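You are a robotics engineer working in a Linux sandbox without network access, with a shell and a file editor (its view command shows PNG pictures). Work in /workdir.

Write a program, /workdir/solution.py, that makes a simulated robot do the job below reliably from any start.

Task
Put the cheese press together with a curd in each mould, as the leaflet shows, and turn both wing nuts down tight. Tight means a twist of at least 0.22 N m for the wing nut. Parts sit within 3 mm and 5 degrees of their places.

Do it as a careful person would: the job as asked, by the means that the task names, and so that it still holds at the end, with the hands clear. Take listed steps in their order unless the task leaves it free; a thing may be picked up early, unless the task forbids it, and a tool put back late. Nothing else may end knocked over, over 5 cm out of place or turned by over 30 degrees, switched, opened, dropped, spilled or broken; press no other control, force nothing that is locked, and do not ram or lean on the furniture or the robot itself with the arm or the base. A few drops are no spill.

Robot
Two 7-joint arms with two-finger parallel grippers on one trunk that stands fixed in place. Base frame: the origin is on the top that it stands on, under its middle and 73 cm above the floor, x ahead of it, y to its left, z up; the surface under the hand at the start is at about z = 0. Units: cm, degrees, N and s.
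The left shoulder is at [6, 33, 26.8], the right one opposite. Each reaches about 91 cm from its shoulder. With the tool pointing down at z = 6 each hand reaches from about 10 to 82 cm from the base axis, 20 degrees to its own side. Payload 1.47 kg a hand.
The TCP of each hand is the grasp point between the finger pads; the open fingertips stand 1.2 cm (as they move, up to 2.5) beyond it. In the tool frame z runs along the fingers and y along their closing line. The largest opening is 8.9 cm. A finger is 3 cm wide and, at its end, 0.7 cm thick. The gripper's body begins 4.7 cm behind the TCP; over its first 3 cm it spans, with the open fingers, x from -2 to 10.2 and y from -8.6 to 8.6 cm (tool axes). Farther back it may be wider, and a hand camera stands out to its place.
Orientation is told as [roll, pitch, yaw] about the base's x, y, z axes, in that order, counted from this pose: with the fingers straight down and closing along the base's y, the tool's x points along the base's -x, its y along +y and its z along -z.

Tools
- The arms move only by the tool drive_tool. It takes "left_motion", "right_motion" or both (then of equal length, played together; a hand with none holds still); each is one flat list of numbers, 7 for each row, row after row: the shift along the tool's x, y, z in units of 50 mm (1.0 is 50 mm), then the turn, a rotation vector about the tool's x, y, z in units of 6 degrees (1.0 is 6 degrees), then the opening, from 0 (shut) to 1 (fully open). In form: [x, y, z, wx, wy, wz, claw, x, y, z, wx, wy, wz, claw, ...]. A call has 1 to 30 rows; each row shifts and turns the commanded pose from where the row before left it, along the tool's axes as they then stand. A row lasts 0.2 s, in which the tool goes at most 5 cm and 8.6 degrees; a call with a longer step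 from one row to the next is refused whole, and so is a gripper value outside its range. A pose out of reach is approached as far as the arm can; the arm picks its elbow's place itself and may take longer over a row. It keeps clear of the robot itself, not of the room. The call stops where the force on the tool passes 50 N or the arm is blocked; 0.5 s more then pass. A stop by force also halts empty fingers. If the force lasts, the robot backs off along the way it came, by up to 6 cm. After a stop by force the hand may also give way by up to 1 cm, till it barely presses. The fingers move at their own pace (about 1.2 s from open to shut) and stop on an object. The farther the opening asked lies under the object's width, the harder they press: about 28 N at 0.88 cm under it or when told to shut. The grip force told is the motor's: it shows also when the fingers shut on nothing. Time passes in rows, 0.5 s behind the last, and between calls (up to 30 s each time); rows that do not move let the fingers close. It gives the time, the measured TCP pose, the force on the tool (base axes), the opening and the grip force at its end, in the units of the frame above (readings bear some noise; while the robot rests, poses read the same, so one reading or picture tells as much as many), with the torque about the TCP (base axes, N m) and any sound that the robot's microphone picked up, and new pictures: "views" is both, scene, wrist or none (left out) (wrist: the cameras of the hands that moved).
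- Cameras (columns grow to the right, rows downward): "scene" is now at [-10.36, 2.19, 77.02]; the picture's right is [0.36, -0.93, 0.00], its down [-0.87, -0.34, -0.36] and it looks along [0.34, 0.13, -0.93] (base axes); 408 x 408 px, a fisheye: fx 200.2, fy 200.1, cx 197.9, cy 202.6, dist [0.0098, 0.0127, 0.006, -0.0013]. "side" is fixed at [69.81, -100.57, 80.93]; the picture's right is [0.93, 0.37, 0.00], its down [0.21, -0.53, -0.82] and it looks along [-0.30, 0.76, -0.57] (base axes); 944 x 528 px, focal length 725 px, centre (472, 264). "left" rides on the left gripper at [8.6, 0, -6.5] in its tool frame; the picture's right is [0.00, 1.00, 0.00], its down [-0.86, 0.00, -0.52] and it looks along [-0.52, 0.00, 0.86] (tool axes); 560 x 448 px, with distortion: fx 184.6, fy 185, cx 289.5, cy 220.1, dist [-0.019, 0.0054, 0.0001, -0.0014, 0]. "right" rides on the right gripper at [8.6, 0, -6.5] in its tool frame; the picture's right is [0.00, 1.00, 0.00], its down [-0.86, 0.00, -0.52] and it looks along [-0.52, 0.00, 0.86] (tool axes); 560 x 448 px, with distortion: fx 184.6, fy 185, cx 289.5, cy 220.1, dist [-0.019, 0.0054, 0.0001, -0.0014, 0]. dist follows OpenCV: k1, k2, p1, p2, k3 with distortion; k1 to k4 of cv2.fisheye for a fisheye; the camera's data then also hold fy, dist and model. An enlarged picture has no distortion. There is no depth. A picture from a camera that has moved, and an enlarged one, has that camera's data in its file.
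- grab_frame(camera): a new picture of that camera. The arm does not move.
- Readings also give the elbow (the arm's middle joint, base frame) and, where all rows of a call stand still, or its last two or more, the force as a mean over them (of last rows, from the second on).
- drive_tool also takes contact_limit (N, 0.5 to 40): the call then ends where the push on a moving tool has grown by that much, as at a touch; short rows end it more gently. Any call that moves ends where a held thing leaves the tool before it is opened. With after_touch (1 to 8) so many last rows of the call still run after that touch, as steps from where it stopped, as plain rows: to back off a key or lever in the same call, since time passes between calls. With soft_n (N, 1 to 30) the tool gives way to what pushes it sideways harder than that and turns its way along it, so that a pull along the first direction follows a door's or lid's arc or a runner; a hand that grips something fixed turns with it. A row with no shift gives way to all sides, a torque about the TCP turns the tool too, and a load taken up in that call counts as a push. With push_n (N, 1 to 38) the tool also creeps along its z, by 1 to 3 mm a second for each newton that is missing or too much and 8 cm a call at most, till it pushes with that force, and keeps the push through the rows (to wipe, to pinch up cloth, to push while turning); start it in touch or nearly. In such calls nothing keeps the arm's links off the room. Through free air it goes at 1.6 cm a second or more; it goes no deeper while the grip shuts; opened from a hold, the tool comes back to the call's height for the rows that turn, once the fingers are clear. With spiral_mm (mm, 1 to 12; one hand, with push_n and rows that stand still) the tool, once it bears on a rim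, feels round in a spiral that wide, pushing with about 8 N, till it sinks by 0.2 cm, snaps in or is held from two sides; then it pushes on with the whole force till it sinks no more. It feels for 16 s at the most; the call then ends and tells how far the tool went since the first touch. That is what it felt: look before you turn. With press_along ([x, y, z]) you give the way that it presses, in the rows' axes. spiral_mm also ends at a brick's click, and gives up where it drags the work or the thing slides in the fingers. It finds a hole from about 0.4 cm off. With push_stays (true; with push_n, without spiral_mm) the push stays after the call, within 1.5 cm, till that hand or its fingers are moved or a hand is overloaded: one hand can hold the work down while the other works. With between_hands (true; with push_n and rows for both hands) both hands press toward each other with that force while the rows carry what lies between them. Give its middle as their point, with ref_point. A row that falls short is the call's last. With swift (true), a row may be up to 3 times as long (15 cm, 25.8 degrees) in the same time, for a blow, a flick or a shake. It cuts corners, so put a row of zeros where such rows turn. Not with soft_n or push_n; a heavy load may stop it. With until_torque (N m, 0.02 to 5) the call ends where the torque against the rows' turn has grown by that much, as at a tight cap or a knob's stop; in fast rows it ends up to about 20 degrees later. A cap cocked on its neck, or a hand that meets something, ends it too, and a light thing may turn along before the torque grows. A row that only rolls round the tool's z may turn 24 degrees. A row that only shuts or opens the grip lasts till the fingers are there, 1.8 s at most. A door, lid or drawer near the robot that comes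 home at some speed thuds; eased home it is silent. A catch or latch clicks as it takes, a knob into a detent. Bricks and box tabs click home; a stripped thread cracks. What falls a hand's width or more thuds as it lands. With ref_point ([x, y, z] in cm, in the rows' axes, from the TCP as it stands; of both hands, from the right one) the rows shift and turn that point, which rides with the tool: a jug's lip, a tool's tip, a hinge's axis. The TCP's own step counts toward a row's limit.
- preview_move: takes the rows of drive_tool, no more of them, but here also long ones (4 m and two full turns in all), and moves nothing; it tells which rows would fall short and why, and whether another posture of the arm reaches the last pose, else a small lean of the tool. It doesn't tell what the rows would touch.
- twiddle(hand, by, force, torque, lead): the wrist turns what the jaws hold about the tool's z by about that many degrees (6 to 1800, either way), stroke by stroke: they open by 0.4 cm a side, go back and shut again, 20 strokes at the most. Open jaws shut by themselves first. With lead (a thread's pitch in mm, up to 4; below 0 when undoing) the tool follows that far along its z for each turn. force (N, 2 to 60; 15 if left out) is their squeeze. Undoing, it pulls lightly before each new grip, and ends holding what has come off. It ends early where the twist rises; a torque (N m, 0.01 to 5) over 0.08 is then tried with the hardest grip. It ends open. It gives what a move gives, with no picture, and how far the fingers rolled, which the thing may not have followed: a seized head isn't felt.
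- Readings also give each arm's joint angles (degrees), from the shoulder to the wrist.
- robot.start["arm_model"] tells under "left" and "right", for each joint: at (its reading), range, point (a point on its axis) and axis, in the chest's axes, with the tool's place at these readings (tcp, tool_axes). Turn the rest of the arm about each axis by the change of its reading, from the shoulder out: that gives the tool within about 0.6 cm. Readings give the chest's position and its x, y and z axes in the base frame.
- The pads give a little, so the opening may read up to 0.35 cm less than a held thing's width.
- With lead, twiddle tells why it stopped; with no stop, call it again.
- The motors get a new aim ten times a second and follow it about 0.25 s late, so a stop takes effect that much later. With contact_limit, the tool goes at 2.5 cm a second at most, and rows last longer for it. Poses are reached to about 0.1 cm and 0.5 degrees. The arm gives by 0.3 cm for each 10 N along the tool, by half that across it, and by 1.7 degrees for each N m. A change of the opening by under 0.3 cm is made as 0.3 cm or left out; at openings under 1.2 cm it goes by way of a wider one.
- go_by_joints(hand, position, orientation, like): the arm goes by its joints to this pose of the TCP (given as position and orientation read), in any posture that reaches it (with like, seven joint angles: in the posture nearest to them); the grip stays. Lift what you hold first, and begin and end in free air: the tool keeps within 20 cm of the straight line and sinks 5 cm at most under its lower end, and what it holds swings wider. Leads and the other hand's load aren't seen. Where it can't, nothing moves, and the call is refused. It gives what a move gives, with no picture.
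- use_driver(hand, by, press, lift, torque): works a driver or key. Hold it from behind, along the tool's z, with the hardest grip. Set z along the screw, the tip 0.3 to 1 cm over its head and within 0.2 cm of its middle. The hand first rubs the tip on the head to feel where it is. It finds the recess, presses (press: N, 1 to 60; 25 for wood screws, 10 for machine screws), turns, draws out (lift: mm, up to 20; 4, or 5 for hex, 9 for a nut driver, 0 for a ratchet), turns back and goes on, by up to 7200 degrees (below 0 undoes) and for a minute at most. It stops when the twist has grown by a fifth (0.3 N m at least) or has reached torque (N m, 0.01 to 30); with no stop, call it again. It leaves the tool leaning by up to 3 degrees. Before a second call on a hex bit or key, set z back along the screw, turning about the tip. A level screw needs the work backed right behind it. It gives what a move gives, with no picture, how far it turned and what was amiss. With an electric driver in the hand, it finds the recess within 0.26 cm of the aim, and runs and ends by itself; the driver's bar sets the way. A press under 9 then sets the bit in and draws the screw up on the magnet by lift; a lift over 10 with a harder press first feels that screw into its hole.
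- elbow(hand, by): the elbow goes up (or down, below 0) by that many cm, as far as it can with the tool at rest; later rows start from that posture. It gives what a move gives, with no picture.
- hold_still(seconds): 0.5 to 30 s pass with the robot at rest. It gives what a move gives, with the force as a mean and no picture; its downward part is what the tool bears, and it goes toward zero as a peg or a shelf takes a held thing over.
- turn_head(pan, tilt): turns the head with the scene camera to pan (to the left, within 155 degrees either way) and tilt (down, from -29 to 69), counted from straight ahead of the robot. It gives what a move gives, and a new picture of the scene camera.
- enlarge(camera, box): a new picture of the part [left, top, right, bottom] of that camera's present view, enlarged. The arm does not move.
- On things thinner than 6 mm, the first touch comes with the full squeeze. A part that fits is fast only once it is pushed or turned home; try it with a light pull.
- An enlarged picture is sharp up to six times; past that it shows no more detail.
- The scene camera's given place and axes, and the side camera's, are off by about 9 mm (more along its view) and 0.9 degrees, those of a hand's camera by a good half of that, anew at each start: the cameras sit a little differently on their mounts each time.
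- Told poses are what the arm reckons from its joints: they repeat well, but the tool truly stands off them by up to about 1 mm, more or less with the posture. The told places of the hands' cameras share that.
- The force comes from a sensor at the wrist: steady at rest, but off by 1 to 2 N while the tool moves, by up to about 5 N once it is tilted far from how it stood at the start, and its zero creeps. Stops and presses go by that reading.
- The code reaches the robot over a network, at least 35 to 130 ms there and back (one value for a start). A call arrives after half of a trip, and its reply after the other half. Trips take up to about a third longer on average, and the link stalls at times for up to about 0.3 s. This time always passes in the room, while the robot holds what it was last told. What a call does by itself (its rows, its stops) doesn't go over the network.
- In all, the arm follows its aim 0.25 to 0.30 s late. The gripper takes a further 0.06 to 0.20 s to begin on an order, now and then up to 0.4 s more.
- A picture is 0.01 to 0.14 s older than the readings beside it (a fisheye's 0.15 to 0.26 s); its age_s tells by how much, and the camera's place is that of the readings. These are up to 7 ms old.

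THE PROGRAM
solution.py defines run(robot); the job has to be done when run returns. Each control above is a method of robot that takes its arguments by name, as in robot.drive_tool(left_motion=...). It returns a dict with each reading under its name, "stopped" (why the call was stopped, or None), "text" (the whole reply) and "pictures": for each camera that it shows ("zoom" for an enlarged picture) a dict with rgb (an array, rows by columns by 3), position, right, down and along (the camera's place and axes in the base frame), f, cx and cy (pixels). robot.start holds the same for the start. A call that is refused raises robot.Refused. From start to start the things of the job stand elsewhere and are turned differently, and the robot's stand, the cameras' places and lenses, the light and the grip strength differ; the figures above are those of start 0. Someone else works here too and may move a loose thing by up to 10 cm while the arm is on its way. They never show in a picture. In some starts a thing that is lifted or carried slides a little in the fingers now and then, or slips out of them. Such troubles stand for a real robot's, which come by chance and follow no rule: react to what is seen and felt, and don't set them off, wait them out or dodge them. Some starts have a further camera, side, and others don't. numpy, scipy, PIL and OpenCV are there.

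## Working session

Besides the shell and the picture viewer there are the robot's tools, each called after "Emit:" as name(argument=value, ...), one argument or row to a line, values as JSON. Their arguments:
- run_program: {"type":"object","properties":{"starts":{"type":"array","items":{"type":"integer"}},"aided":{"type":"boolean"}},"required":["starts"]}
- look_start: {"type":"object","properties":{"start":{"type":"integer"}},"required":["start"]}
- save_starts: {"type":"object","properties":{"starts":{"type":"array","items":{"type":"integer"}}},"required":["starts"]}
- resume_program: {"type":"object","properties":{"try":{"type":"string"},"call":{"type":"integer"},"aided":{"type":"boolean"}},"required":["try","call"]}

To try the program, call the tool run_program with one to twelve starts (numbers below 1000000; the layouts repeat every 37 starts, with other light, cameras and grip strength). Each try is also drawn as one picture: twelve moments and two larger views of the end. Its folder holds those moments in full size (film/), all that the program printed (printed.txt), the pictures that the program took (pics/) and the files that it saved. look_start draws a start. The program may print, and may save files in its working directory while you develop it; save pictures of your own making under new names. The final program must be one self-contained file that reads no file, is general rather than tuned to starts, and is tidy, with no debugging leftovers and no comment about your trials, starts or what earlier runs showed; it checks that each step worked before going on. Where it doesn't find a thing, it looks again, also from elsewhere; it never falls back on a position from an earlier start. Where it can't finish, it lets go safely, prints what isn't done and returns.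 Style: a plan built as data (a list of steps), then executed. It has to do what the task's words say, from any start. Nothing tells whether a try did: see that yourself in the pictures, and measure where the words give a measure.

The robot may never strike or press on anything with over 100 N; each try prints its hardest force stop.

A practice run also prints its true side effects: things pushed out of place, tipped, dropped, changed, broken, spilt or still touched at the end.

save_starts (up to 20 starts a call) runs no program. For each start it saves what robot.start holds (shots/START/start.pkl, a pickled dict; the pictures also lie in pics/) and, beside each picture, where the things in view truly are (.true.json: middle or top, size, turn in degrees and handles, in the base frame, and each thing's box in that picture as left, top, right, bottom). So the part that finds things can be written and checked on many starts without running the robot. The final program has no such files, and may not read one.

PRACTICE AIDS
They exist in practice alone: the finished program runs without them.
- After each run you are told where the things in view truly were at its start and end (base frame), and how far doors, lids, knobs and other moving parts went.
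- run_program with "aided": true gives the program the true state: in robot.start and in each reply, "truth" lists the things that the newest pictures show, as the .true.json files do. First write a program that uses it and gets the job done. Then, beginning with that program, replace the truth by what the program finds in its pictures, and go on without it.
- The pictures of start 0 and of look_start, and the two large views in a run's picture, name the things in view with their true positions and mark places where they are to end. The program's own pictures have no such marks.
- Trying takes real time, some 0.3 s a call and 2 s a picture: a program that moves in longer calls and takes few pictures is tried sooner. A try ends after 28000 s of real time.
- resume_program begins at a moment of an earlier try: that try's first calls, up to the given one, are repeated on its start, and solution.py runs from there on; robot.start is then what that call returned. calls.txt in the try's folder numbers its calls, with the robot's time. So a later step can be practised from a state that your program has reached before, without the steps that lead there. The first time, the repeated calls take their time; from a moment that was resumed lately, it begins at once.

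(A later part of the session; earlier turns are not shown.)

```bash
cd /workdir; cat src/c_fit.py src/d_find.py
```

```text
# ---------------------------------------------------------------- pictures

TONE_SCALE = 1000


class View:
    """An undistorted picture, its camera, and the things known to stand in the way."""

    def __init__(self, picture, correction, side):
        left, _, right = np.linalg.svd(np.array([picture[k] for k in ("right", "down", "along")]).T)
        self.told = pose(picture["position"], left @ right)
        self.rgb, self.side = picture["rgb"], side
        self.focal, self.centre = picture["f"], np.array([picture["cx"], picture["cy"]]) - 0.5
        self.tone = np.uint16(TONE_SCALE * cv2.GaussianBlur(np.sqrt(np.float32(self.rgb) + 8), (0, 0), 0.7))
        self.tool, self.hand, self.shares = self.told @ inverse(CAMERA), [], None
        self.correct(correction)

    def correct(self, correction):
        self.frame = self.told @ correction
        self.eye = self.frame[:3, 3]

    def project(self, points):
        local = (points - self.eye) @ self.frame[:3, :3]
        depth = np.maximum(local[..., 2], 1e-3)
        return local[..., :2] / depth[..., None] * self.focal + self.centre, depth

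    def inside(self, pixels, margin=2):
        return ((pixels >= margin) & (pixels <= np.array(self.rgb.shape[1::-1]) - 1 - margin)).all(-1)

    def open_to(self, points, obstacles):
        """Which points are in the picture and hidden by none of the (shape, pose, growth) obstacles."""
        free = self.inside(self.project(points)[0])
        for shape, frame, grow in [*self.hand, *obstacles]:
            to_middle = carry(frame, shape.middle) - self.eye
            rays = unit(points - self.eye)
            near = free & (np.linalg.norm(np.cross(rays, to_middle), axis=1) < shape.reach + 0.5)
            if near.any():
                back = inverse(frame)
                free[near] = ~shape.hides(carry(back, points[near]), carry(back, self.eye), grow)
        return free

    def edges_across(self, pixels, normals, reach):
        """The three strongest edges within reach pixels of each point: offsets and strengths."""
        step = max(0.7, reach / 14)
        offsets = np.arange(-np.ceil(reach / step) - 2, np.ceil(reach / step) + 3) * step
        line = pixels[:, None] + offsets[:, None] * normals[:, None]
        along = (normals[:, ::-1] * [1, -1])[:, None] * max(1.2, step)
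        profile = sum(1.0 * cv2.remap(self.tone, np.float32(line + k * along), None, cv2.INTER_LINEAR,
                                      borderMode=cv2.BORDER_REPLICATE) for k in (-1, 0, 1)) / (3 * TONE_SCALE)
        slope = np.linalg.norm(profile[:, 2:] - profile[:, :-2], axis=2)
        before, peak, after = slope[:, :-2], slope[:, 1:-1], slope[:, 2:]
        strength = np.where((peak > before) & (peak >= after), peak, 0)
        place = offsets[2:-2] + step * (after - before) / np.maximum(2 * (2 * peak - before - after), 1e-6)
        best = np.argsort(-strength, axis=1)[:, :3]
        return np.take_along_axis(place, best, 1), np.take_along_axis(strength, best, 1)


def match_edges(shape, frame, views, obstacles, reach):
    """For each visible edge point: it, the direction across its edge, the size of a pixel there, its say
    (less where edges crowd in the picture), and the distances to the picture's edges nearby with their strengths."""
    found = []
    for view in views:
        points = carry(frame, shape.outline(carry(inverse(frame), view.eye)))
        seen = view.open_to(points, [(shape, frame, -0.03), *obstacles])
        if seen.sum() < 4:
            continue
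        points, tangents = points[seen], shape.tangents[seen] @ frame[:3, :3].T
        pixels, depth = view.project(points)
        normals = unit(view.project(points + 0.01 * tangents)[0] - pixels)[:, ::-1] * [1, -1]
        size = depth / view.focal
        across = np.c_[normals, -((pixels - view.centre) * normals).sum(1) / view.focal] @ view.frame[:3, :3].T
        offsets, strengths = view.edges_across(pixels, normals, max(2.5, reach / np.median(size)))
        apart = cdist(pixels, pixels, "sqeuclidean") * (size[:, None] / (0.4 * shape.step)) ** 2
        say = 1.1 / np.exp(-0.5 * np.minimum(apart, 30, dtype=np.float32)).sum(1)
        found.append((points, across, size, say, offsets * size[:, None], strengths))
    return [np.concatenate(column) for column in zip(*found)]


@dataclass
class Fit:
    pose: np.ndarray
    support: float          # the share of the visible edges that were found
    count: int              # the number of visible edge points
    colour: float = 1.0     # the share of the visible surface that has the right colour

    @property
    def trust(self):
        return self.support * self.colour * min(1, self.count / 30)

    @property
    def close_trust(self):
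        """The same from close by, where the hand's shadow dulls the colours."""
        return self.support * self.colour ** 0.4 * min(1, self.count / 20)


def fit_edges(shape, frame, views, obstacles=(), play=(2, 2, 2, 20, 20, 20), axes=np.eye(3), pivot=None, reach=0.6):
    """Moves a shape until its edges lie on those of the pictures.

    play is how far it is expected to shift (cm) and turn (degrees) along and about axes through its point pivot.
    """
    start, basis, pivot = frame, np.kron(np.eye(2), axes), shape.middle if pivot is None else pivot
    stiffness = basis @ np.diag(1 / np.r_[play[:3], np.radians(play[3:])] ** 2) @ basis.T
    support, count = 0.0, 0
    for width in [w for w in (2, 1.2, 0.8, 0.6, 0.4, 0.3) if w <= reach] + [0.2, 0.12]:
        matches = match_edges(shape, frame, views, obstacles, width)
        if not matches:
            return Fit(start, 0.0, 0)
        points, across, size, say, offsets, strengths = matches
        middle = carry(frame, pivot)
        slopes = np.c_[across, np.cross(points - middle, across)]
        gone = np.r_[middle - carry(start, pivot), np.radians(turn_vector(frame[:3, :3] @ start[:3, :3].T))]
        trust = strengths ** 2 / (strengths ** 2 + 0.35 ** 2)
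        step = np.zeros(6)
        for spread in np.linspace(0.6, 0.3, 6) * width:
            misses = offsets - (slopes @ step)[:, None]
            weights = trust * np.sqrt(strengths) * np.exp(-0.5 * (misses / np.hypot(spread, 0.5 * size)[:, None]) ** 2)
            weights = weights * (say / (weights.sum(1) + 0.3) / (0.06 ** 2 + (1.5 * size) ** 2))[:, None]
            step = np.linalg.solve(slopes.T * weights.sum(1) @ slopes + stiffness,
                                   slopes.T @ (weights * offsets).sum(1) - stiffness @ gone)
        frame = pose(middle + step[:3], turn(np.degrees(step[3:]))) @ pose(-middle) @ frame
        close = np.abs(offsets - (slopes @ step)[:, None]) < np.hypot(0.05, 0.8 * size)[:, None]
        support, count = np.average((trust * close).max(1), weights=say), round(say.sum())
    return Fit(frame, support, count)


def calibrate(views):
    """How a hand's camera truly sits on its mount, from the features that its pictures share."""
    sift, matcher = cv2.SIFT_create(900, contrastThreshold=0.008, enable_precise_upscale=True), cv2.BFMatcher()
    features = []
    for view in views:
        keys, descriptors = sift.detectAndCompute(cv2.cvtColor(view.rgb, cv2.COLOR_RGB2GRAY), None)
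        rays = np.c_[(np.array([key.pt for key in keys]) - view.centre) / view.focal, np.ones(len(keys))]
        above_hand = rays[:, 1] < 0.16
        features.append((unit(rays[above_hand]), descriptors[above_hand]))
    pairs = [(i, j, features[i][0][best.queryIdx], features[j][0][best.trainIdx])
             for i, j in itertools.combinations(range(len(views)), 2)
             for best, second in matcher.knnMatch(features[i][1], features[j][1], k=2)
             if best.distance < 0.75 * second.distance]
    if len(pairs) < 40:
        return np.eye(4)
    first, second, first_rays, second_rays = map(np.array, zip(*pairs))
    told = np.array([view.told for view in views])

    def misses(values, kept, spread):
        frames = told @ pose(values[:3], turn(values[3:]))
        baseline = frames[second, :3, 3] - frames[first, :3, 3]
        ray_a = np.einsum("nij,nj->ni", frames[first, :3, :3], first_rays)
        ray_b = np.einsum("nij,nj->ni", frames[second, :3, :3], second_rays)
        plane_a, plane_b = np.cross(baseline, ray_a), np.cross(baseline, ray_b)
        pixels = (plane_a * ray_b).sum(1) / np.sqrt((plane_a ** 2 + plane_b ** 2).sum(1)) * views[0].focal
        return np.r_[pixels[kept] / spread, values / 0.6]

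    values, everything = np.zeros(6), np.ones(len(pairs), bool)
    for limit in (10, 4, 2, 1.2):
        kept = np.abs(misses(values, everything, 1)[:-6]) < limit
        values = least_squares(misses, values, args=(kept, limit / 4), loss="cauchy").x
    return pose(values[:3], turn(values[3:]))


# ---------------------------------------------------------------- finding things

# Colours as seen beside the mat's green: log red/green, log blue/green and log brightness, with their spreads.
COLOURS = {"green": ((0, 0, 0), (0.08, 0.06, 0.4)),
           "table": ((0.58, -0.16, 0.14), (0.05, 0.07, 0.22)),
           "brown": ((0.63, -0.15, 0.13), (0.05, 0.07, 0.22)),
           "dark": ((0.58, -0.06, -0.3), (0.08, 0.07, 0.3)),
           "pale": ((0.49, -0.14, 0.58), (0.05, 0.06, 0.33)),
           "cream": ((0.36, 0.04, 0.75), (0.05, 0.05, 0.35)),
           "grey": ((0.33, 0.14, 0.6), (0.05, 0.05, 0.5)),
           "blue": ((0.1, 0.35, 0), (0.14, 0.11, 0.6)),
           "red": ((1.15, 0.03, -0.4), (0.27, 0.15, 0.5)),
           "brass": ((0.58, -0.7, 0.1), (0.13, 0.27, 0.7))}


@dataclass(eq=False)
class Thing:
    kind: Kind
    pose: np.ndarray
    placed: bool = False

    @property
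    def middle(self):
        return carry(self.pose, self.kind.shape.middle)

    def distance(self, points):
        return self.kind.shape.distance(carry(inverse(self.pose), points))


def as_obstacles(things):
    return [(thing.kind.shape, thing.pose, 0.08) for thing in things]


def is_green(rgb):
    red, green, blue = np.moveaxis(rgb.astype(np.float32), -1, 0)
    return (green > 1.18 * red + 2) & (green > 1.02 * blue)


def colour_shares(view):
    """For each colour, how surely (0 to 255) each pixel has it; and under "edge", how surely an edge runs there."""
    if view.shares is None:
        rgb = cv2.GaussianBlur(view.rgb, (0, 0), 0.8).astype(np.float32)
        green = is_green(rgb)
        mat = np.median(rgb[green], axis=0) if green.mean() > 0.01 else rgb.mean() * np.array([0.5, 0.72, 0.6])
        logs = np.log((rgb + 4) / (mat + 4))
        features = np.stack([logs[..., 0] - logs[..., 1], logs[..., 2] - logs[..., 1], logs[..., 1]], -1)
        odds = {name: (1 + (((features - np.float32(mean)) / np.float32(spread)) ** 2).sum(-1) / 4) ** -3.5
                for name, (mean, spread) in COLOURS.items()}
        best = np.max(list(odds.values()), axis=0) + 1e-3
        view.shares = {name: np.uint8(255.9 * odds[name] / best) for name in odds}
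        slope = sum(cv2.Sobel(view.tone, cv2.CV_32F, *way, scale=1 / TONE_SCALE) ** 2 for way in ((1, 0), (0, 1))).sum(-1)
        view.shares["edge"] = np.uint8(255.9 * cv2.GaussianBlur(slope / (slope + 25), (0, 0), 1.0))
    return view.shares


def find_mat(views):
    """The pose of the mat, roughly, or None if the pictures do not show all of it."""
    grid = np.stack(np.meshgrid(np.arange(0, 85, 0.5), np.arange(-100, 100, 0.5), MAT_TOP, indexing="ij"), -1)[:, :, 0]
    green = np.any([is_green(cv2.remap(cv2.GaussianBlur(view.rgb, (0, 0), 1), np.float32(view.project(grid)[0]),
                                       None, cv2.INTER_LINEAR)) for view in views], axis=0)
    green = ndimage.binary_opening(green)
    labels, count = ndimage.label(ndimage.binary_dilation(green, iterations=8))
    if count == 0:
        return None
    green &= labels == 1 + np.argmax(ndimage.sum(green, labels, range(1, count + 1)))
    middle, sides, angle = cv2.minAreaRect(np.float32(grid[green][:, :2]))
    if np.abs(np.sort(sides)[::-1] / 2 - MAT_HALF).max() > 3:
        return None
    return pose((*middle, 0), turn(Z * ((angle + 90 * (sides[1] > sides[0])) % 180)))


def floor_under(mat, points):
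    return MAT_TOP * (np.abs(carry(inverse(mat.pose), points)[..., :2]) < MAT_HALF).all(-1)


class Hull:
    """A box of space that tells, for each colour, how well all pictures agree on that colour at each place."""

    CELL = 0.4

    def __init__(self, views, low, high, colours, things=()):
        self.low = np.asarray(low, float)
        axes = [np.arange(a, b, self.CELL, dtype=np.float32) for a, b in zip(low, high)]
        self.places = np.stack(np.meshgrid(*axes, indexing="ij"), -1)
        flat = self.places.reshape(len(axes[0]), -1, 3)
        colours = {*colours, "edge"}
        sums = {colour: np.zeros(flat.shape[:2], np.float32) for colour in colours}
        counts = np.full(flat.shape[:2], 0.7, np.float32)
        for view in views:
            pixels = np.array([np.float32(view.project(row)[0]) for row in flat])
            clear = np.ones(view.rgb.shape[:2], np.float32)
            for shape, frame, _ in [*view.hand, *as_obstacles(things)]:
                for solid in shape.solids:
                    outline = np.clip(view.project(carry(frame, solid.corners))[0], -3000, 3000)
                    cv2.fillConvexPoly(clear, cv2.convexHull(np.int32(outline)), 0.15 * (frame is not view.tool))
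            counts += cv2.remap(clear, pixels, None, cv2.INTER_NEAREST)
            for colour in colours:
                evidence = clear * np.log1p(np.float32(colour_shares(view)[colour]) / 32) / np.log(9)
                sums[colour] += cv2.remap(np.float32(evidence), pixels, None, cv2.INTER_LINEAR)
        self.volumes = {colour: np.pad((sums.pop(colour) / counts).reshape(self.places.shape[:3])[1:-1, 1:-1, :-1] ** 2,
                                       ((1, 1), (1, 1), (0, 1))) for colour in colours}
        for thing in things:
            self.carve(thing)

    def cells(self, points):
        return tuple(np.clip(np.rint((points[..., k] - self.low[k]) / self.CELL).astype(int), 0, size - 1)
                     for k, size in enumerate(self.places.shape[:3]))

    def carve(self, thing, colours=None):
        """Forgets what a thing accounts for."""
        corners = carry(thing.pose, thing.kind.shape.corners)
        low, high = self.cells(corners.min(0) - 0.6), self.cells(corners.max(0) + 0.6)
        region = tuple(slice(a, b + 1) for a, b in zip(low, high))
        taken = thing.distance(self.places[region]) < 0.5
        for colour in self.volumes.keys() - {"edge"} if colours is None else colours:
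            self.volumes[colour][region][taken] = 0

    def guesses(self, kind, mat, random):
        """Poses in which a part would fill its colour well: bred from many ways for it to stand or lie."""
        volume, shape = self.volumes[kind.colour], kind.shape
        inner, outer, rim = (points - shape.middle for points in shape.probes)
        edges = self.volumes["edge"] * ndimage.maximum_filter(volume, 3)
        radii = np.sqrt((inner ** 2).sum(1).mean() - (inner ** 2).mean(0)) + 0.3

        def spread(points, places, axes):
            return places[:, None] + points @ axes.transpose(0, 2, 1)

        def settle(places, axes, share):
            low = spread(rim, places, axes)
            height = (low[..., 2] - floor_under(mat, low)).min(1)
            return places - np.outer(height * ((random.random(len(places)) < share) | (height < 0)), Z)

        def merit(places, axes):
            return (volume[self.cells(spread(inner, places, axes))].mean(1)
                    - 0.8 * volume[self.cells(spread(outer, places, axes))].mean(1)
                    + 2 * edges[self.cells(spread(rim, places, axes))].mean(1))

        count = 5000
        weights = np.maximum(volume - ndimage.uniform_filter(volume, (25, 25, 1)), 0) ** 3 * ndimage.maximum_filter(edges, 5)
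        weights = weights.ravel().astype(float) + 1e-15
        seeds = self.places.reshape(-1, 3)[random.choice(len(weights), count, p=weights / weights.sum())]
        axes = (turn(np.outer(random.uniform(0, 360, count), Z))
                @ turn(np.outer(random.choice([0, 0, 0, 0, 20, -20, 90, 90, 110, 180], count), X)))
        places = settle(seeds - np.einsum("nij,nj->ni", axes, random.choice(inner, count)), axes, 0.7)
        merits = np.concatenate(list(map(merit, np.split(places, 5), np.split(axes, 5))))
        for step in (1.5, 1.2, 1.0, 0.8, 0.6, 0.5, 0.4, 0.3, 0.25, 0.2):
            order = np.argsort(-merits)
            niches = np.c_[np.floor(places[order] / 4), np.rint(axes[order, :, 2])]
            best = order[np.sort(np.unique(niches, axis=0, return_index=True)[1])[:round(10 + 40 * step)]]
            parents = np.repeat(best, 30)
            sway = random.normal(0, step, (len(parents), 3)) * (random.random((len(parents), 3)) < 0.4)
            new_axes = axes[parents] @ turn(np.degrees(sway / radii))
            new_places = settle(places[parents] + random.normal(0, step, (len(parents), 3)) * [0.7, 0.7, 0.4], new_axes, 0.5)
            places, axes = np.r_[places[best], new_places], np.r_[axes[best], new_axes]
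            merits = np.r_[merits[best], merit(new_places, new_axes)]
        chosen = []
        for k in np.argsort(-merits)[:400]:
            if merits[k] > max(0.06, 0.6 * merits.max()) and all(
                    np.linalg.norm(places[k] - places[j]) > 2 or abs(axes[k, :, 2] @ axes[j, :, 2] - 1) > 0.15 for j in chosen):
                chosen.append(k)
        return [pose(places[k], axes[k]) @ pose(-shape.middle) for k in chosen[:6]]


def colour_match(kind, frame, views, obstacles):
    """The share of a part's visible surface that has its colour, if it stands so."""
    points, shares = carry(frame, kind.shape.probes[0]), [[0.5]]
    for view in views:
        columns, rows = np.rint(view.project(points[view.open_to(points, obstacles)])[0]).astype(int).T
        shares.append(np.sqrt((colour_shares(view)[kind.colour][rows, columns] + 0.3) / 255.3))
    return float(np.concatenate(shares).mean())


def turned_over(kind):
    return pose(kind.shape.middle) @ spin(X * 180) @ pose(-kind.shape.middle)


def height_above_floor(kind, frame, mat):
    rim = carry(frame, np.r_[kind.shape.corners, kind.shape.probes[2]])
    return (rim[:, 2] - floor_under(mat, rim)).min()


def tidy(kind, frame, mat):
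    """A measured pose made exact: right way up if the part has no top, upright and resting if it nearly is."""
    middle = kind.shape.middle
    if kind.flips and lean(frame) > 90:
        frame = frame @ turned_over(kind)
    if lean(frame) < 4 and abs(frame[2, 0]) * kind.shape.reach < 0.25:
        frame = pose(carry(frame, middle), turn(swing(frame[:3, 2], Z)) @ frame[:3, :3]) @ pose(-middle)
    height = height_above_floor(kind, frame, mat)
    return pose(-Z * height * (abs(height) < 0.35)) @ frame


def in_sight(views, point):
    """Whether at least two pictures take in a point."""
    return sum(view.inside(view.project(point)[0], 10) for view in views) > 1


def best_views(views, points, obstacles):
    """The pictures that show some points best, all by one hand: the two arms differ by a millimetre or two."""
    worth = {view: view.open_to(points, obstacles).mean() / np.sum((view.eye - points.mean(0)) ** 2) for view in views}
    ranked = sorted(filter(worth.get, views), key=worth.get, reverse=True)
    by_hand = [[view for view in ranked if view.side == side][:6] for side in (-1, 1)]
    return max(by_hand, key=lambda group: sum(map(worth.get, group)))


def examine(kind, guess, views, others, **options):
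    """Fits a part to the pictures near a guess, and checks its colour, which counts for less beside long edges."""
    obstacles = as_obstacles(others)
    views = best_views(views, carry(guess, kind.shape.probes[2]), obstacles) if len(views) > 1 else views
    fit = fit_edges(kind.shape, guess, views, obstacles, **options)
    return replace(fit, colour=colour_match(kind, fit.pose, views, obstacles) ** (0.4 if kind.long else 1))


def best_fit(kind, guesses, view, others, **options):
    """Tries guesses, the likeliest first, until one fits a close picture well."""
    best = None
    for guess in guesses:
        fit = examine(kind, guess, [view], others, **options)
        if best is None or fit.close_trust > best.close_trust + 0.05:
            best = fit
        if best.support > (0.82 if kind.long else 0.75) or best.count < 30:
            break
    return best


def slid(kind, frame):
    """A long part's pose shifted along its length: most of its edges would look the same there."""
    return [frame @ pose(X * way * distance) for distance in np.arange(1, 11) for way in (1, -1) if kind.long]


def detect(kind, count, hull, views, mat, known):
    """Up to count more things of a kind, besides the known ones."""
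    random, found = np.random.default_rng(len(known)), []
    for _ in range(count + 3):
        guesses = hull.guesses(kind, mat, random)
        if kind is MOULD:
            guesses += [guess @ turned_over(kind) for guess in guesses if lean(guess) > 60]
        rated = [examine(kind, guess, views, known + found, reach=0.8) for guess in guesses]
        DEBUG(kind, rated, guesses)  # dev
        before = len(found)
        for fit in sorted(rated, key=lambda fit: (0.3 - fit.trust) * fit.count):
            thing = Thing(kind, tidy(kind, fit.pose, mat))
            body = carry(thing.pose, kind.shape.probes[0])
            if (len(found) < count and fit.trust > 0.52 and height_above_floor(kind, thing.pose, mat) > -1.2
                    and all(np.mean(other.distance(body) < 0) < 0.1 for other in known + found)):
                found.append(thing)
                hull.carve(thing)
        if len(found) == count or not guesses:
            break
        if len(found) == before:
            hull.carve(Thing(kind, guesses[0]), [kind.colour])
    return found
```

```bash
cd /workdir; cat src/e_arm.py src/f_grasp.py
```

```text
# ---------------------------------------------------------------- arms

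class Trouble(Exception):
    """Something did not go as planned; the step may be tried again."""


class Lost(Trouble):
    """A thing has to be looked for, first near the place where it was last known."""

    def __init__(self, message, thing):
        super().__init__(message)
        self.kind, self.place = thing.kind, thing.middle


class Link:
    """The robot, and its newest readings."""

    def __init__(self, robot):
        self.robot, self.reply = robot, robot.start

    def call(self, control, **arguments):
        try:
            self.reply = getattr(self.robot, control)(**arguments)
        except self.robot.Refused as refusal:
            raise Trouble(f"{control} was refused: {refusal}") from refusal
        return self.reply["stopped"]


class Arm:
    """One arm with its gripper and camera.

    Its moves are laid out in coordinates of its own: distance and bearing from the shoulder, height,
    the tool's swing from the vertical (two numbers) and the wrist's twist.
    """

    TWIST_LIMIT = 155

    def __init__(self, link, name):
        self.link, self.name = link, name
        self.side = 1 if name == "left" else -1
        self.shoulder = np.array([6, 33 * self.side, 26.8])
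        self.correction = np.eye(4)
        self.lens = link.robot.start["pictures"][name]
        self.bias = View(self.lens, self.correction, self.side).tool[:3, 3] - self.read("position")
        self.aim, self.claw = self.pose, FULL_OPENING
        self.rest = self.frame(np.array([32, 55 * self.side, 38, 0, 0, 35 * self.side]))

    def read(self, what):
        return np.array(self.link.reply[f"{self.name}_{what}"], float)

    @property
    def pose(self):
        axes = Rotation.from_euler("xyz", self.read("orientation"), degrees=True).as_matrix() @ DOWN
        return pose(self.read("position") + self.bias, axes)

    @property
    def twist(self):
        return self.coordinates(self.aim)[5]

    def coordinates(self, frame):
        away = frame[:2, 3] - self.shoulder[:2]
        tilt = swing(Z, -frame[:3, 2])
        twist = wrap(heading(turn(-tilt) @ frame[:3, 0]) - heading(away))
        return np.array([np.hypot(*away), heading(away), frame[2, 3], tilt[0], tilt[1], twist])

    def frame(self, coordinates):
        distance, bearing, height, *tilt, twist = coordinates
        place = self.shoulder * [1, 1, 0] + turn(Z * bearing) @ X * distance + Z * height
        return pose(place, turn([*tilt, 0]) @ turn(Z * (bearing + twist + 180)) @ DOWN)

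    def between(self, start, end, step, turn_step=8.0):
        """The poses that lead from one pose to another; a long way bends round the shoulder."""
        first, last = self.coordinates(start), self.coordinates(end)
        if abs(first[5]) > self.TWIST_LIMIT + 10:
            wrist = self.side * self.read("joint angles")[6]
            first[5] = wrist + wrap(first[5] - wrist)
        if abs(last[5]) > self.TWIST_LIMIT + 10:
            last[5] = first[5] + wrap(last[5] - first[5])
        straight = np.linalg.norm(end[:3, 3] - start[:3, 3]) < 12

        def sample(count):
            shares = np.arange(count + 1) / count
            frames = np.array([self.frame(first + share * (last - first)) for share in shares])
            if straight:
                frames[:, :3, 3] = start[:3, 3] + np.outer(shares, end[:3, 3] - start[:3, 3])
            return frames

        shifts, turns = np.linalg.norm(differences(sample(10)).reshape(-1, 2, 3), axis=2).max(0)
        return list(sample(int(np.ceil(10.3 * max(shifts / step, turns / turn_step, 0.01))))[1:])

    def path(self, way, step, turn_step=8.0, pause=1):
        frames = [self.aim]
        for target in way:
            if not np.allclose(target, frames[-1], atol=1e-4):
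                frames += [frames[-1]] * pause * (len(frames) > 1) + self.between(frames[-1], target, step, turn_step)
        return frames

    def rows(self, frames, claw):
        steps = differences(np.array(frames)) / [5, 5, 5, 6, 6, 6]
        return {f"{self.name}_motion": np.c_[steps, np.full(len(steps), claw / FULL_OPENING)].ravel().tolist()}

    def reconciled(self, aim):
        """Rows count from the commanded pose, which is not told. Reckoned from the rows alone, it would drift."""
        error = turn_vector(self.pose[:3, :3] @ aim[:3, :3].T)
        return pose(self.pose[:3, 3], turn(0.3 * error) @ aim[:3, :3])

    def follow(self, frames, **options):
        """Drives along poses that begin with the present aim. Returns whether a touch asked for ended it."""
        for first in range(0, len(frames) - 1, 30):
            piece = frames[first:first + 31]
            stopped = self.link.call("drive_tool", **self.rows(piece, self.claw), **options)
            short = not alike(piece[-1], self.pose, 1.5, 6)
            self.aim = self.pose if stopped or short or "push_n" in options else self.reconciled(piece[-1])
            if stopped and options and "left the tool" not in stopped:
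                return True
            if stopped or short and "push_n" not in options:
                raise Trouble(f"the {self.name} hand did not get there: {stopped or 'it fell short'}")
        return False

    def move(self, *way, step=4.5, **options):
        return self.follow(self.path(way, step), **options)

    def roll(self, angle, step=23.0, **options):
        """Turns about the tool's own axis, clockwise as seen from above. Returns whether a twist ended it."""
        shares = np.linspace(0, 1, 1 + int(np.ceil(abs(angle) / step)))
        return self.follow([self.aim @ spin(Z * angle * share) for share in shares], **options)

    def grip(self, opening):
        self.claw = min(max(opening, 0), FULL_OPENING)
        for _ in range(2):
            with contextlib.suppress(Trouble):
                return self.follow([self.aim] * 2)

    def settle(self):
        """Waits for the fingers to come to rest: on a soft thing they work to and fro at first."""
        openings = []
        while len(openings) < 4 or np.ptp(openings[-4:]) > 0.13 and len(openings) < 14:
            self.link.call("hold_still", seconds=0.5)
            openings.append(self.read("opening"))

    def untangle(self):
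        """Goes to rest by the joints, in the arm's natural posture."""
        angles = Rotation.from_matrix(self.rest[:3, :3] @ DOWN).as_euler("xyz", degrees=True)
        self.link.call("go_by_joints", hand=self.name, position=self.rest[:3, 3].tolist(), orientation=angles.tolist(),
                       like=[-55, -35, 0, 125, 0, 90, 35])
        self.aim = self.pose

    def may_reach(self, frame):
        """A quick test that rules out poses beyond this arm, and those that would stretch it straight."""
        along = frame[:3, 2]
        flange = frame[:3, 3] - 24.7 * along - self.shoulder
        outward = unit(flange * [1, 1, 0])
        wrist = flange - 7.6 * unit(outward - along * (outward @ along))
        distance, bearing, *_, twist = self.coordinates(frame)
        return (abs(twist) <= self.TWIST_LIMIT and np.hypot(*flange[:2]) > 17 and np.linalg.norm(wrist) < 62.5
                and distance > 8 and abs(bearing) < 125)

    def reaches(self, *way):
        if not all(map(self.may_reach, way)):
            return False
        for coarseness in (1, 2, 4, 8):
            frames = self.path(way, 8 * coarseness, 20 * coarseness, pause=0)
            if len(frames) <= 31:
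                break
        try:
            return len(frames) < 2 or "fall short" not in self.link.robot.preview_move(**self.rows(frames, self.claw))["text"]
        except self.link.robot.Refused:
            return False

    def viewpoint(self, target, bearing, down, distance, above=15):
        """The tool pose that has the camera look at a target, which then shows above the picture's middle."""
        axes = turn(Z * bearing) @ turn(Y * (down - 58.9 - above)) @ DOWN
        eye = target - distance * turn(Z * bearing) @ turn(Y * down) @ X
        return pose(eye - axes @ CAMERA[:3, 3], axes)

    def picture(self, points):
        """An enlarged picture that takes in these points, as far as the camera does, once the arm has come to rest."""
        self.link.call("hold_still", seconds=0.5)
        local = carry(inverse(self.pose @ CAMERA @ self.correction), points)
        pixels = local[:, :2] / np.maximum(local[:, 2:], 0.5) * self.lens["f"] + [self.lens["cx"], self.lens["cy"]]
        limit = np.array(self.lens["rgb"].shape[1::-1])
        low, high = np.clip(pixels.min(0), 0, limit), np.clip(pixels.max(0), 0, limit)
        half = limit * np.clip(((high - low) / limit).max() / 2, 1 / 12, 0.49)
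        middle = np.clip((low + high) / 2, half, limit - half)
        reply = self.link.robot.enlarge(camera=self.name, box=np.r_[middle - half, middle + half].tolist())
        view = View(reply["pictures"]["zoom"], self.correction, self.side)
        view.hand = [(hand_model(round(float(self.read("opening")), 1))[0], view.tool, 0.12)]
        return view


# ---------------------------------------------------------------- choosing a grasp

STANDOFF = 9.0          # how far behind a grasp the hand stops to look
HOVER = 3.2             # how far above its place a held part is lined up
RELEASE_SLACK = 0.45    # how far each finger opens to let go


def raised(frame, height):
    return pose(Z * height) @ frame


def backed(frame, distance):
    return frame @ pose(-Z * distance)


def nearest(arms, place):
    return min(arms, key=lambda arm: np.linalg.norm(place - arm.shoulder))


class Bench:
    """What is known to be on the table."""

    def __init__(self, mat):
        self.mat = Thing(MAT, mat)
        self.fixtures = [Thing(LEAFLET, mat), Thing(MAST, pose()), *(Thing(COLUMN, pose((6, y, 0))) for y in (33, -33))]
        self.things = []

    def loose(self, kind):
        return [thing for thing in self.things if thing.kind is kind and not thing.placed]

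    def missing(self, kind):
        return kind.count - sum(thing.kind is kind for thing in self.things)

    def besides(self, *left_out):
        return [thing for thing in self.things + self.fixtures if thing not in left_out]

    def gap(self, points, room, obstacles):
        """The smallest gap, up to 2 cm, between points that need some room and the obstacles."""
        room = np.broadcast_to(room, points.shape[:-1]).ravel()
        points = points.reshape(-1, 3)
        near_low, near_high = points - room[:, None] - 2, points + room[:, None] + 2
        lowest, highest, smallest = near_low.min(0), near_high.max(0), 2.0
        for thing in obstacles:
            corners = carry(thing.pose, thing.kind.shape.corners)
            low, high = corners.min(0), corners.max(0)
            if (lowest < high).all() and (highest > low).all():
                near = ((near_low < high) & (near_high > low)).all(1)
                smallest = min(smallest, (thing.distance(points[near]) - room[near]).min(initial=2))
        return smallest

    def hand_gap(self, frames, opening, obstacles):
        """The same for the hand in some poses; below zero also if it would touch the mat or the table."""
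        _, points, room = hand_model(round(opening, 1))
        points = np.array([carry(frame, points) for frame in frames])
        if (points[0, :, 2] - room - floor_under(self.mat, points[0])).min() < 0.07:
            return -1.0
        return self.gap(points, room, obstacles)

    def free_spots(self, thing, near):
        """Upright poses on the mat with room all round, the ones nearest a place first."""
        shape, others = thing.kind.shape, self.besides(thing)
        spots = []
        for x, y in itertools.product(np.arange(-38, 39, 2.0), np.arange(-12, 13, 2.0)):
            spot = self.mat.pose @ pose((x, y, MAT_TOP))
            outline = carry(spot, shape.probes[1])
            around = spot[:3, 3] + circle(5, 0.5)
            if floor_under(self.mat, np.r_[outline, around]).all() and self.gap(np.r_[outline, around], 0, others) > 1:
                open_air = min(other.distance(spot[None, :3, 3] + Z)[0] for other in others)
                spots.append((np.linalg.norm(spot[:3, 3] - near) - 3 * min(open_air, 12), spot))
        chosen = []
        for _, spot in sorted(spots, key=lambda entry: entry[0]):
            if all(np.linalg.norm(spot[:3, 3] - other[:3, 3]) > 7 for other in chosen):
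                chosen.append(spot)
        return chosen[:3]


@dataclass
class Goal:
    """Where a part is to go."""
    pose: np.ndarray
    rise: float = 6.0       # it comes down from this far above
    drop: float = 0.6       # it may be let go this far above
    lean: float = 62.0      # the hand may lean this far
    turns: tuple = ()       # the ways in which it may be turned there, if not just those onto itself


def standing(kind, spot):
    """The goal of standing on a spot, facing any way. A squat part may be let go tilted, as it rocks upright."""
    corners = kind.shape.corners
    foot = corners[corners[:, 2] < 0.05, 1].max()
    axis = spin(kind.pinches[0].frame)[:3, 1]
    rim = pose(np.cross(axis, Z) * foot)
    tilted = rim @ spin(axis * 30) @ inverse(rim)
    turns = [spin(Z * angle) for angle in range(0, 360, 15)]
    squat = foot > 0.65 * kind.shape.middle[2] and not kind.long
    return Goal(spot, turns=(*turns, *(one @ tilted for one in turns if squat)))


@dataclass
class Grasp:
    cost: float
    arm: Arm
    thing: Thing
    pinch: Pinch
    hold: np.ndarray        # the part's pose in the tool frame
    opening: float
    taken: np.ndarray       # the turn onto itself by which the part's pose is counted when it is taken...
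    put: np.ndarray         # ... and the turn of the goal by which it is put down
    drop: float
    origin: np.ndarray = None   # where the tool took it

    @property
    def tool(self):
        """The tool's pose when it closes on the part."""
        return self.thing.pose @ unrolling(self.thing.pose, self.pinch.askew) @ self.taken @ inverse(self.hold)


@functools.cache
def holds(kind):
    """The ways to hold a part, cheapest first: (cost, pinch, the tool's pose in the part's frame)."""
    found = []
    for rank, pinch in enumerate(kind.pinches):
        for pitch in {sign * pitch for pitch in pinch.pitches for sign in (-1, 1)}:
            asides = (0, -pinch.aside, pinch.aside) if 30 < abs(pitch) <= 120 else (0,)
            for (order, depth), about, aside in itertools.product(enumerate(pinch.depths), (0, 180)[:2 - kind.round], asides):
                tool = (pose(pinch.middle) @ spin(pinch.frame) @ spin(Z * about) @ spin(Y * pitch)
                        @ pose(axes=DOWN) @ pose((aside, 0, depth - fingertip(pinch.width))))
                if kind.shape.distance(carry(tool, hand_model(round(pinch.width + 0.3, 1))[1])).min() > -0.04:
                    found.append((2 * rank + 0.06 * abs(pitch) + 0.6 * order + 0.5 * abs(aside), pinch, tool))
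    return sorted(found, key=lambda entry: entry[0])


def symmetries(kind, frame):
    """The turns of a part onto itself that are worth trying, if it stands so."""
    level = heading(frame[2, :2]) if kind.round and lean(frame) > 2 else 0
    any_way = kind.round and lean(frame) < 60
    turns = [spin(Z * (level + angle)) for angle in range(0, 360, 15 if any_way else 180)]
    if kind.flips and lean(frame) > 45:
        turns += [one @ turned_over(kind) for one in turns]
    return turns


def unrolling(frame, limit):
    """The turn about its z, up to a limit, that makes a lying part's x level."""
    roll = wrap(2 * heading((frame[2, 1], frame[2, 0]))) / 2 if 45 < lean(frame) < 135 else 0
    return spin(-Z * np.clip(roll, -limit, limit))


def posture_cost(arm, tool):
    distance, *_, tilt_x, tilt_y, twist = arm.coordinates(tool)
    folded = max(0, 25 - arm.coordinates(backed(tool, 24.7))[0])
    return 0.03 * np.hypot(tilt_x, tilt_y) + 0.6 * (twist / 150) ** 4 + (max(0, distance - 40) / 16) ** 2 + (folded / 6) ** 2


def ways_to_take(bench, arms, thing, pinch, tool):
    """For each arm, the ways in which it can close on a part with this hold: (cost, symmetry, opening)."""
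    ways, others = {arm: [] for arm in arms}, bench.besides(thing)
    for symmetry in symmetries(thing.kind, thing.pose):
        at = thing.pose @ unrolling(thing.pose, pinch.askew) @ symmetry @ tool
        able = [arm for arm in arms if lean(at) > 118 and arm.may_reach(at) and arm.may_reach(backed(at, STANDOFF))]
        if not able or bench.hand_gap([at], pinch.width, others) < 0.05:
            continue
        for slack in (0.9, 0.5):
            opening = min(pinch.width + 2 * slack, FULL_OPENING)
            approach = [backed(at, distance) for distance in (0, 1.2, 3, 6, STANDOFF)]
            gap = bench.hand_gap(approach, opening, others)
            if gap > 0.15 and bench.hand_gap(approach[:2], opening, [thing]) > 0.1:
                # Cloths and other clutter lie beside the mat, so the hand keeps to it where it can.
                off_mat = max(0, MAT.shape.distance(carry(inverse(bench.mat.pose), backed(at, 2)[:3, 3]) * [1, 1, 0]))
                cost = 2 * max(0, 1.2 - gap) + 0.9 - slack + 2 * abs(at[2, 1]) + 0.4 * off_mat
                for arm in able:
                    ways[arm].append((cost + posture_cost(arm, at), symmetry, opening))
                break
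    return ways


def ways_to_put(bench, arms, thing, pinch, tool, goal):
    """For each arm, the ways in which it can leave a part at a goal: (cost, symmetry, drop)."""
    ways, others = {arm: [] for arm in arms}, bench.besides(thing)
    opening = min(pinch.width + 2 * RELEASE_SLACK, FULL_OPENING)
    for symmetry in goal.turns or symmetries(thing.kind, goal.pose):
        at = goal.pose @ symmetry @ tool
        able = [arm for arm in arms if lean(at) > 180 - goal.lean and arm.may_reach(at) and arm.may_reach(raised(at, goal.rise))]
        if not able or bench.hand_gap([raised(at, goal.drop)], opening, others) < 0.12:
            continue
        drop = next((drop for drop in np.r_[np.arange(0, goal.drop, 0.15), goal.drop]
                     if all(bench.hand_gap([raised(at, drop)], width, others) > 0.12 for width in (pinch.width, opening))), None)
        if drop is not None:
            gap = bench.hand_gap([raised(at, drop + up) for up in (1.2, 3, 5, 7.5, 10, 13)], opening, others)
            for arm in able if gap > 0.2 else ():
                cost = posture_cost(arm, at) + 2 * max(0, 1.2 - gap) + 1.5 * drop / (goal.drop + 0.1)
                ways[arm].append((cost + 30 * (1 - abs(symmetry[2, 2])), symmetry, drop))
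    return ways


def on_its_side(kind, spot, bearing, roll=0):
    """A part laid on a spot, with its top toward a bearing."""
    frame = pose(spot[:3, 3], turn(Z * (bearing + 90)) @ turn(X * 90) @ turn(Z * roll)) @ pose(-kind.shape.middle)
    return raised(frame, spot[2, 3] - carry(frame, kind.shape.corners)[:, 2].min())


def grasps(bench, arms, thing, goal):
    """Grasps that bring a thing to a goal without a collision, cheapest first."""
    found = []
    for base_cost, pinch, tool in holds(thing.kind):
        found.sort(key=lambda grasp: grasp.cost)
        while found and found[0].cost < base_cost + 2.5:
            yield found.pop(0)
        takes = ways_to_take(bench, arms, thing, pinch, tool)
        able = [arm for arm in arms if takes[arm]]
        puts = ways_to_put(bench, able, thing, pinch, tool, goal) if able else {}
        for arm in able:
            pairs = []
            for (take_cost, taken, opening), (put_cost, put, drop) in itertools.product(takes[arm], puts[arm]):
                twist = wrap(heading((thing.pose @ taken)[:3, 1]) - heading((goal.pose @ put)[:3, 1]))
                pairs.append(Grasp(base_cost + take_cost + put_cost + abs(twist) / 400, arm, thing, pinch,
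                                   inverse(tool), opening, taken, put, drop))
            found += sorted(pairs, key=lambda grasp: grasp.cost)[:12:4]
    yield from sorted(found, key=lambda grasp: grasp.cost)


def can_move(bench, arms, thing, goal, supposed, frame):
    """Whether a hand could bring a thing to a goal, if it or another thing lay in this pose."""
    present, supposed.pose = supposed.pose, frame
    found = any(grasps(bench, arms, thing, goal))
    supposed.pose = present
    return found


def waypoints(bench, arms, spots):
    """(thing, goal) pairs that lay a thing on a free spot so that it can be stood up, or else a nut so that it rolls flat."""
    for (thing, spot), aside in itertools.product(spots, (45, -45, 0, 90, -90)):
        arm = nearest(arms, spot[:3, 3])
        laid = on_its_side(thing.kind, spot, heading(arm.shoulder - spot[:3, 3]) + aside)
        if not thing.kind.long and can_move(bench, [arm], thing, standing(thing.kind, spot), thing, laid):
            yield thing, Goal(laid, drop=0.15 if thing.kind is NUT else 0.6)
    for roll, (thing, spot), bearing in itertools.product((35, -35, 55, -55), spots, (180, 90, -90, 0)):
        if thing.kind is NUT and abs(thing.pose[2, 0]) > 0.4:
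            yield thing, Goal(on_its_side(NUT, spot, bearing, roll), drop=0.3)


def clearings(bench, arms, things, goal):
    """(neighbour, goal) pairs that set a loose neighbour a little aside, so that one of these things can be taken."""
    for distance, thing, other in itertools.product((2, 4), things, bench.things):
        body = carry(other.pose, other.kind.shape.probes[2])
        if other.placed or other is thing or lean(other.pose) > 2 or thing.distance(body).min() > 3:
            continue
        for shift in circle(distance, 0, count=12):
            frame = pose(shift) @ other.pose
            if (floor_under(bench.mat, frame[:3, 3] + circle(2.5, 0)).all() and frame[2, 3] > MAT_TOP / 2
                    and bench.gap(body + shift, 0, bench.besides(other)) > 0.8 and can_move(bench, arms, thing, goal, other, frame)):
                yield other, Goal(frame)


def pushes(bench, arms, thing, goal):
    """Ways to push a thing into the open with the shut fingers: (cost, arm, the tool's first pose, its last)."""
    kind, others = thing.kind, bench.besides(thing)
    body = carry(thing.pose, np.r_[kind.shape.corners, kind.shape.probes[2]])
    on_mat = body[:, 2].min() > MAT_TOP / 2
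    bearings = heading(thing.pose[:3, 0]) + np.array([0, 180]) if kind.long else np.arange(0, 360, 15)
    for bearing, distance in itertools.product(bearings, (4, 9, 14, 19) if kind.long else (4,)):
        along, across = (turn(Z * bearing) @ axis for axis in (X, Y))
        past_edge = (np.abs(carry(inverse(bench.mat.pose), body + distance * along))[:, :2] - MAT_HALF).max(1)
        room = -past_edge.max() if on_mat else past_edge.min()
        gap = bench.gap(body + np.outer((distance / 2, distance), along)[:, None], 0, others)
        if kind.long:
            fit = room > -3 and gap > -0.2 and can_move(bench, arms, thing, goal, thing, pose(distance * along) @ thing.pose)
        else:
            fit = room > 0 and gap > 0.2 and past_edge.mean() < 8
        if not fit:
            continue
        behind = thing.middle + along * (((body - thing.middle) @ along).min() - 1.4)
        track = behind + np.outer(np.linspace(0, distance + 0.75, 2 + distance), along)
        swept = track + np.outer((1.6, -1.6), across)[:, None] - 0.8 * along
        track[:, 2] = max(floor_under(bench.mat, swept).max() + 0.2, body[:, 2].max() - 1.2) + fingertip(0)
        steadiness = min(np.ptp(body @ across) / np.ptp(body @ along), 3)
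        for arm, side in itertools.product(arms, (-90, 90)):
            frames = [pose(place, turn(Z * (bearing + side)) @ DOWN) for place in track]
            down = [raised(frames[0], height) for height in (3, 6, STANDOFF)]
            if (arm.may_reach(frames[0]) and arm.may_reach(frames[-1]) and bench.hand_gap(frames + down, 0, others) > 0.1
                    and bench.hand_gap(frames[:1] + down, 0, [thing]) > 0.1):
                cost = posture_cost(arm, frames[0]) + distance / 4 - min(room, 3) - gap - 0.5 * steadiness
                yield cost, arm, frames[0], frames[-1]
```

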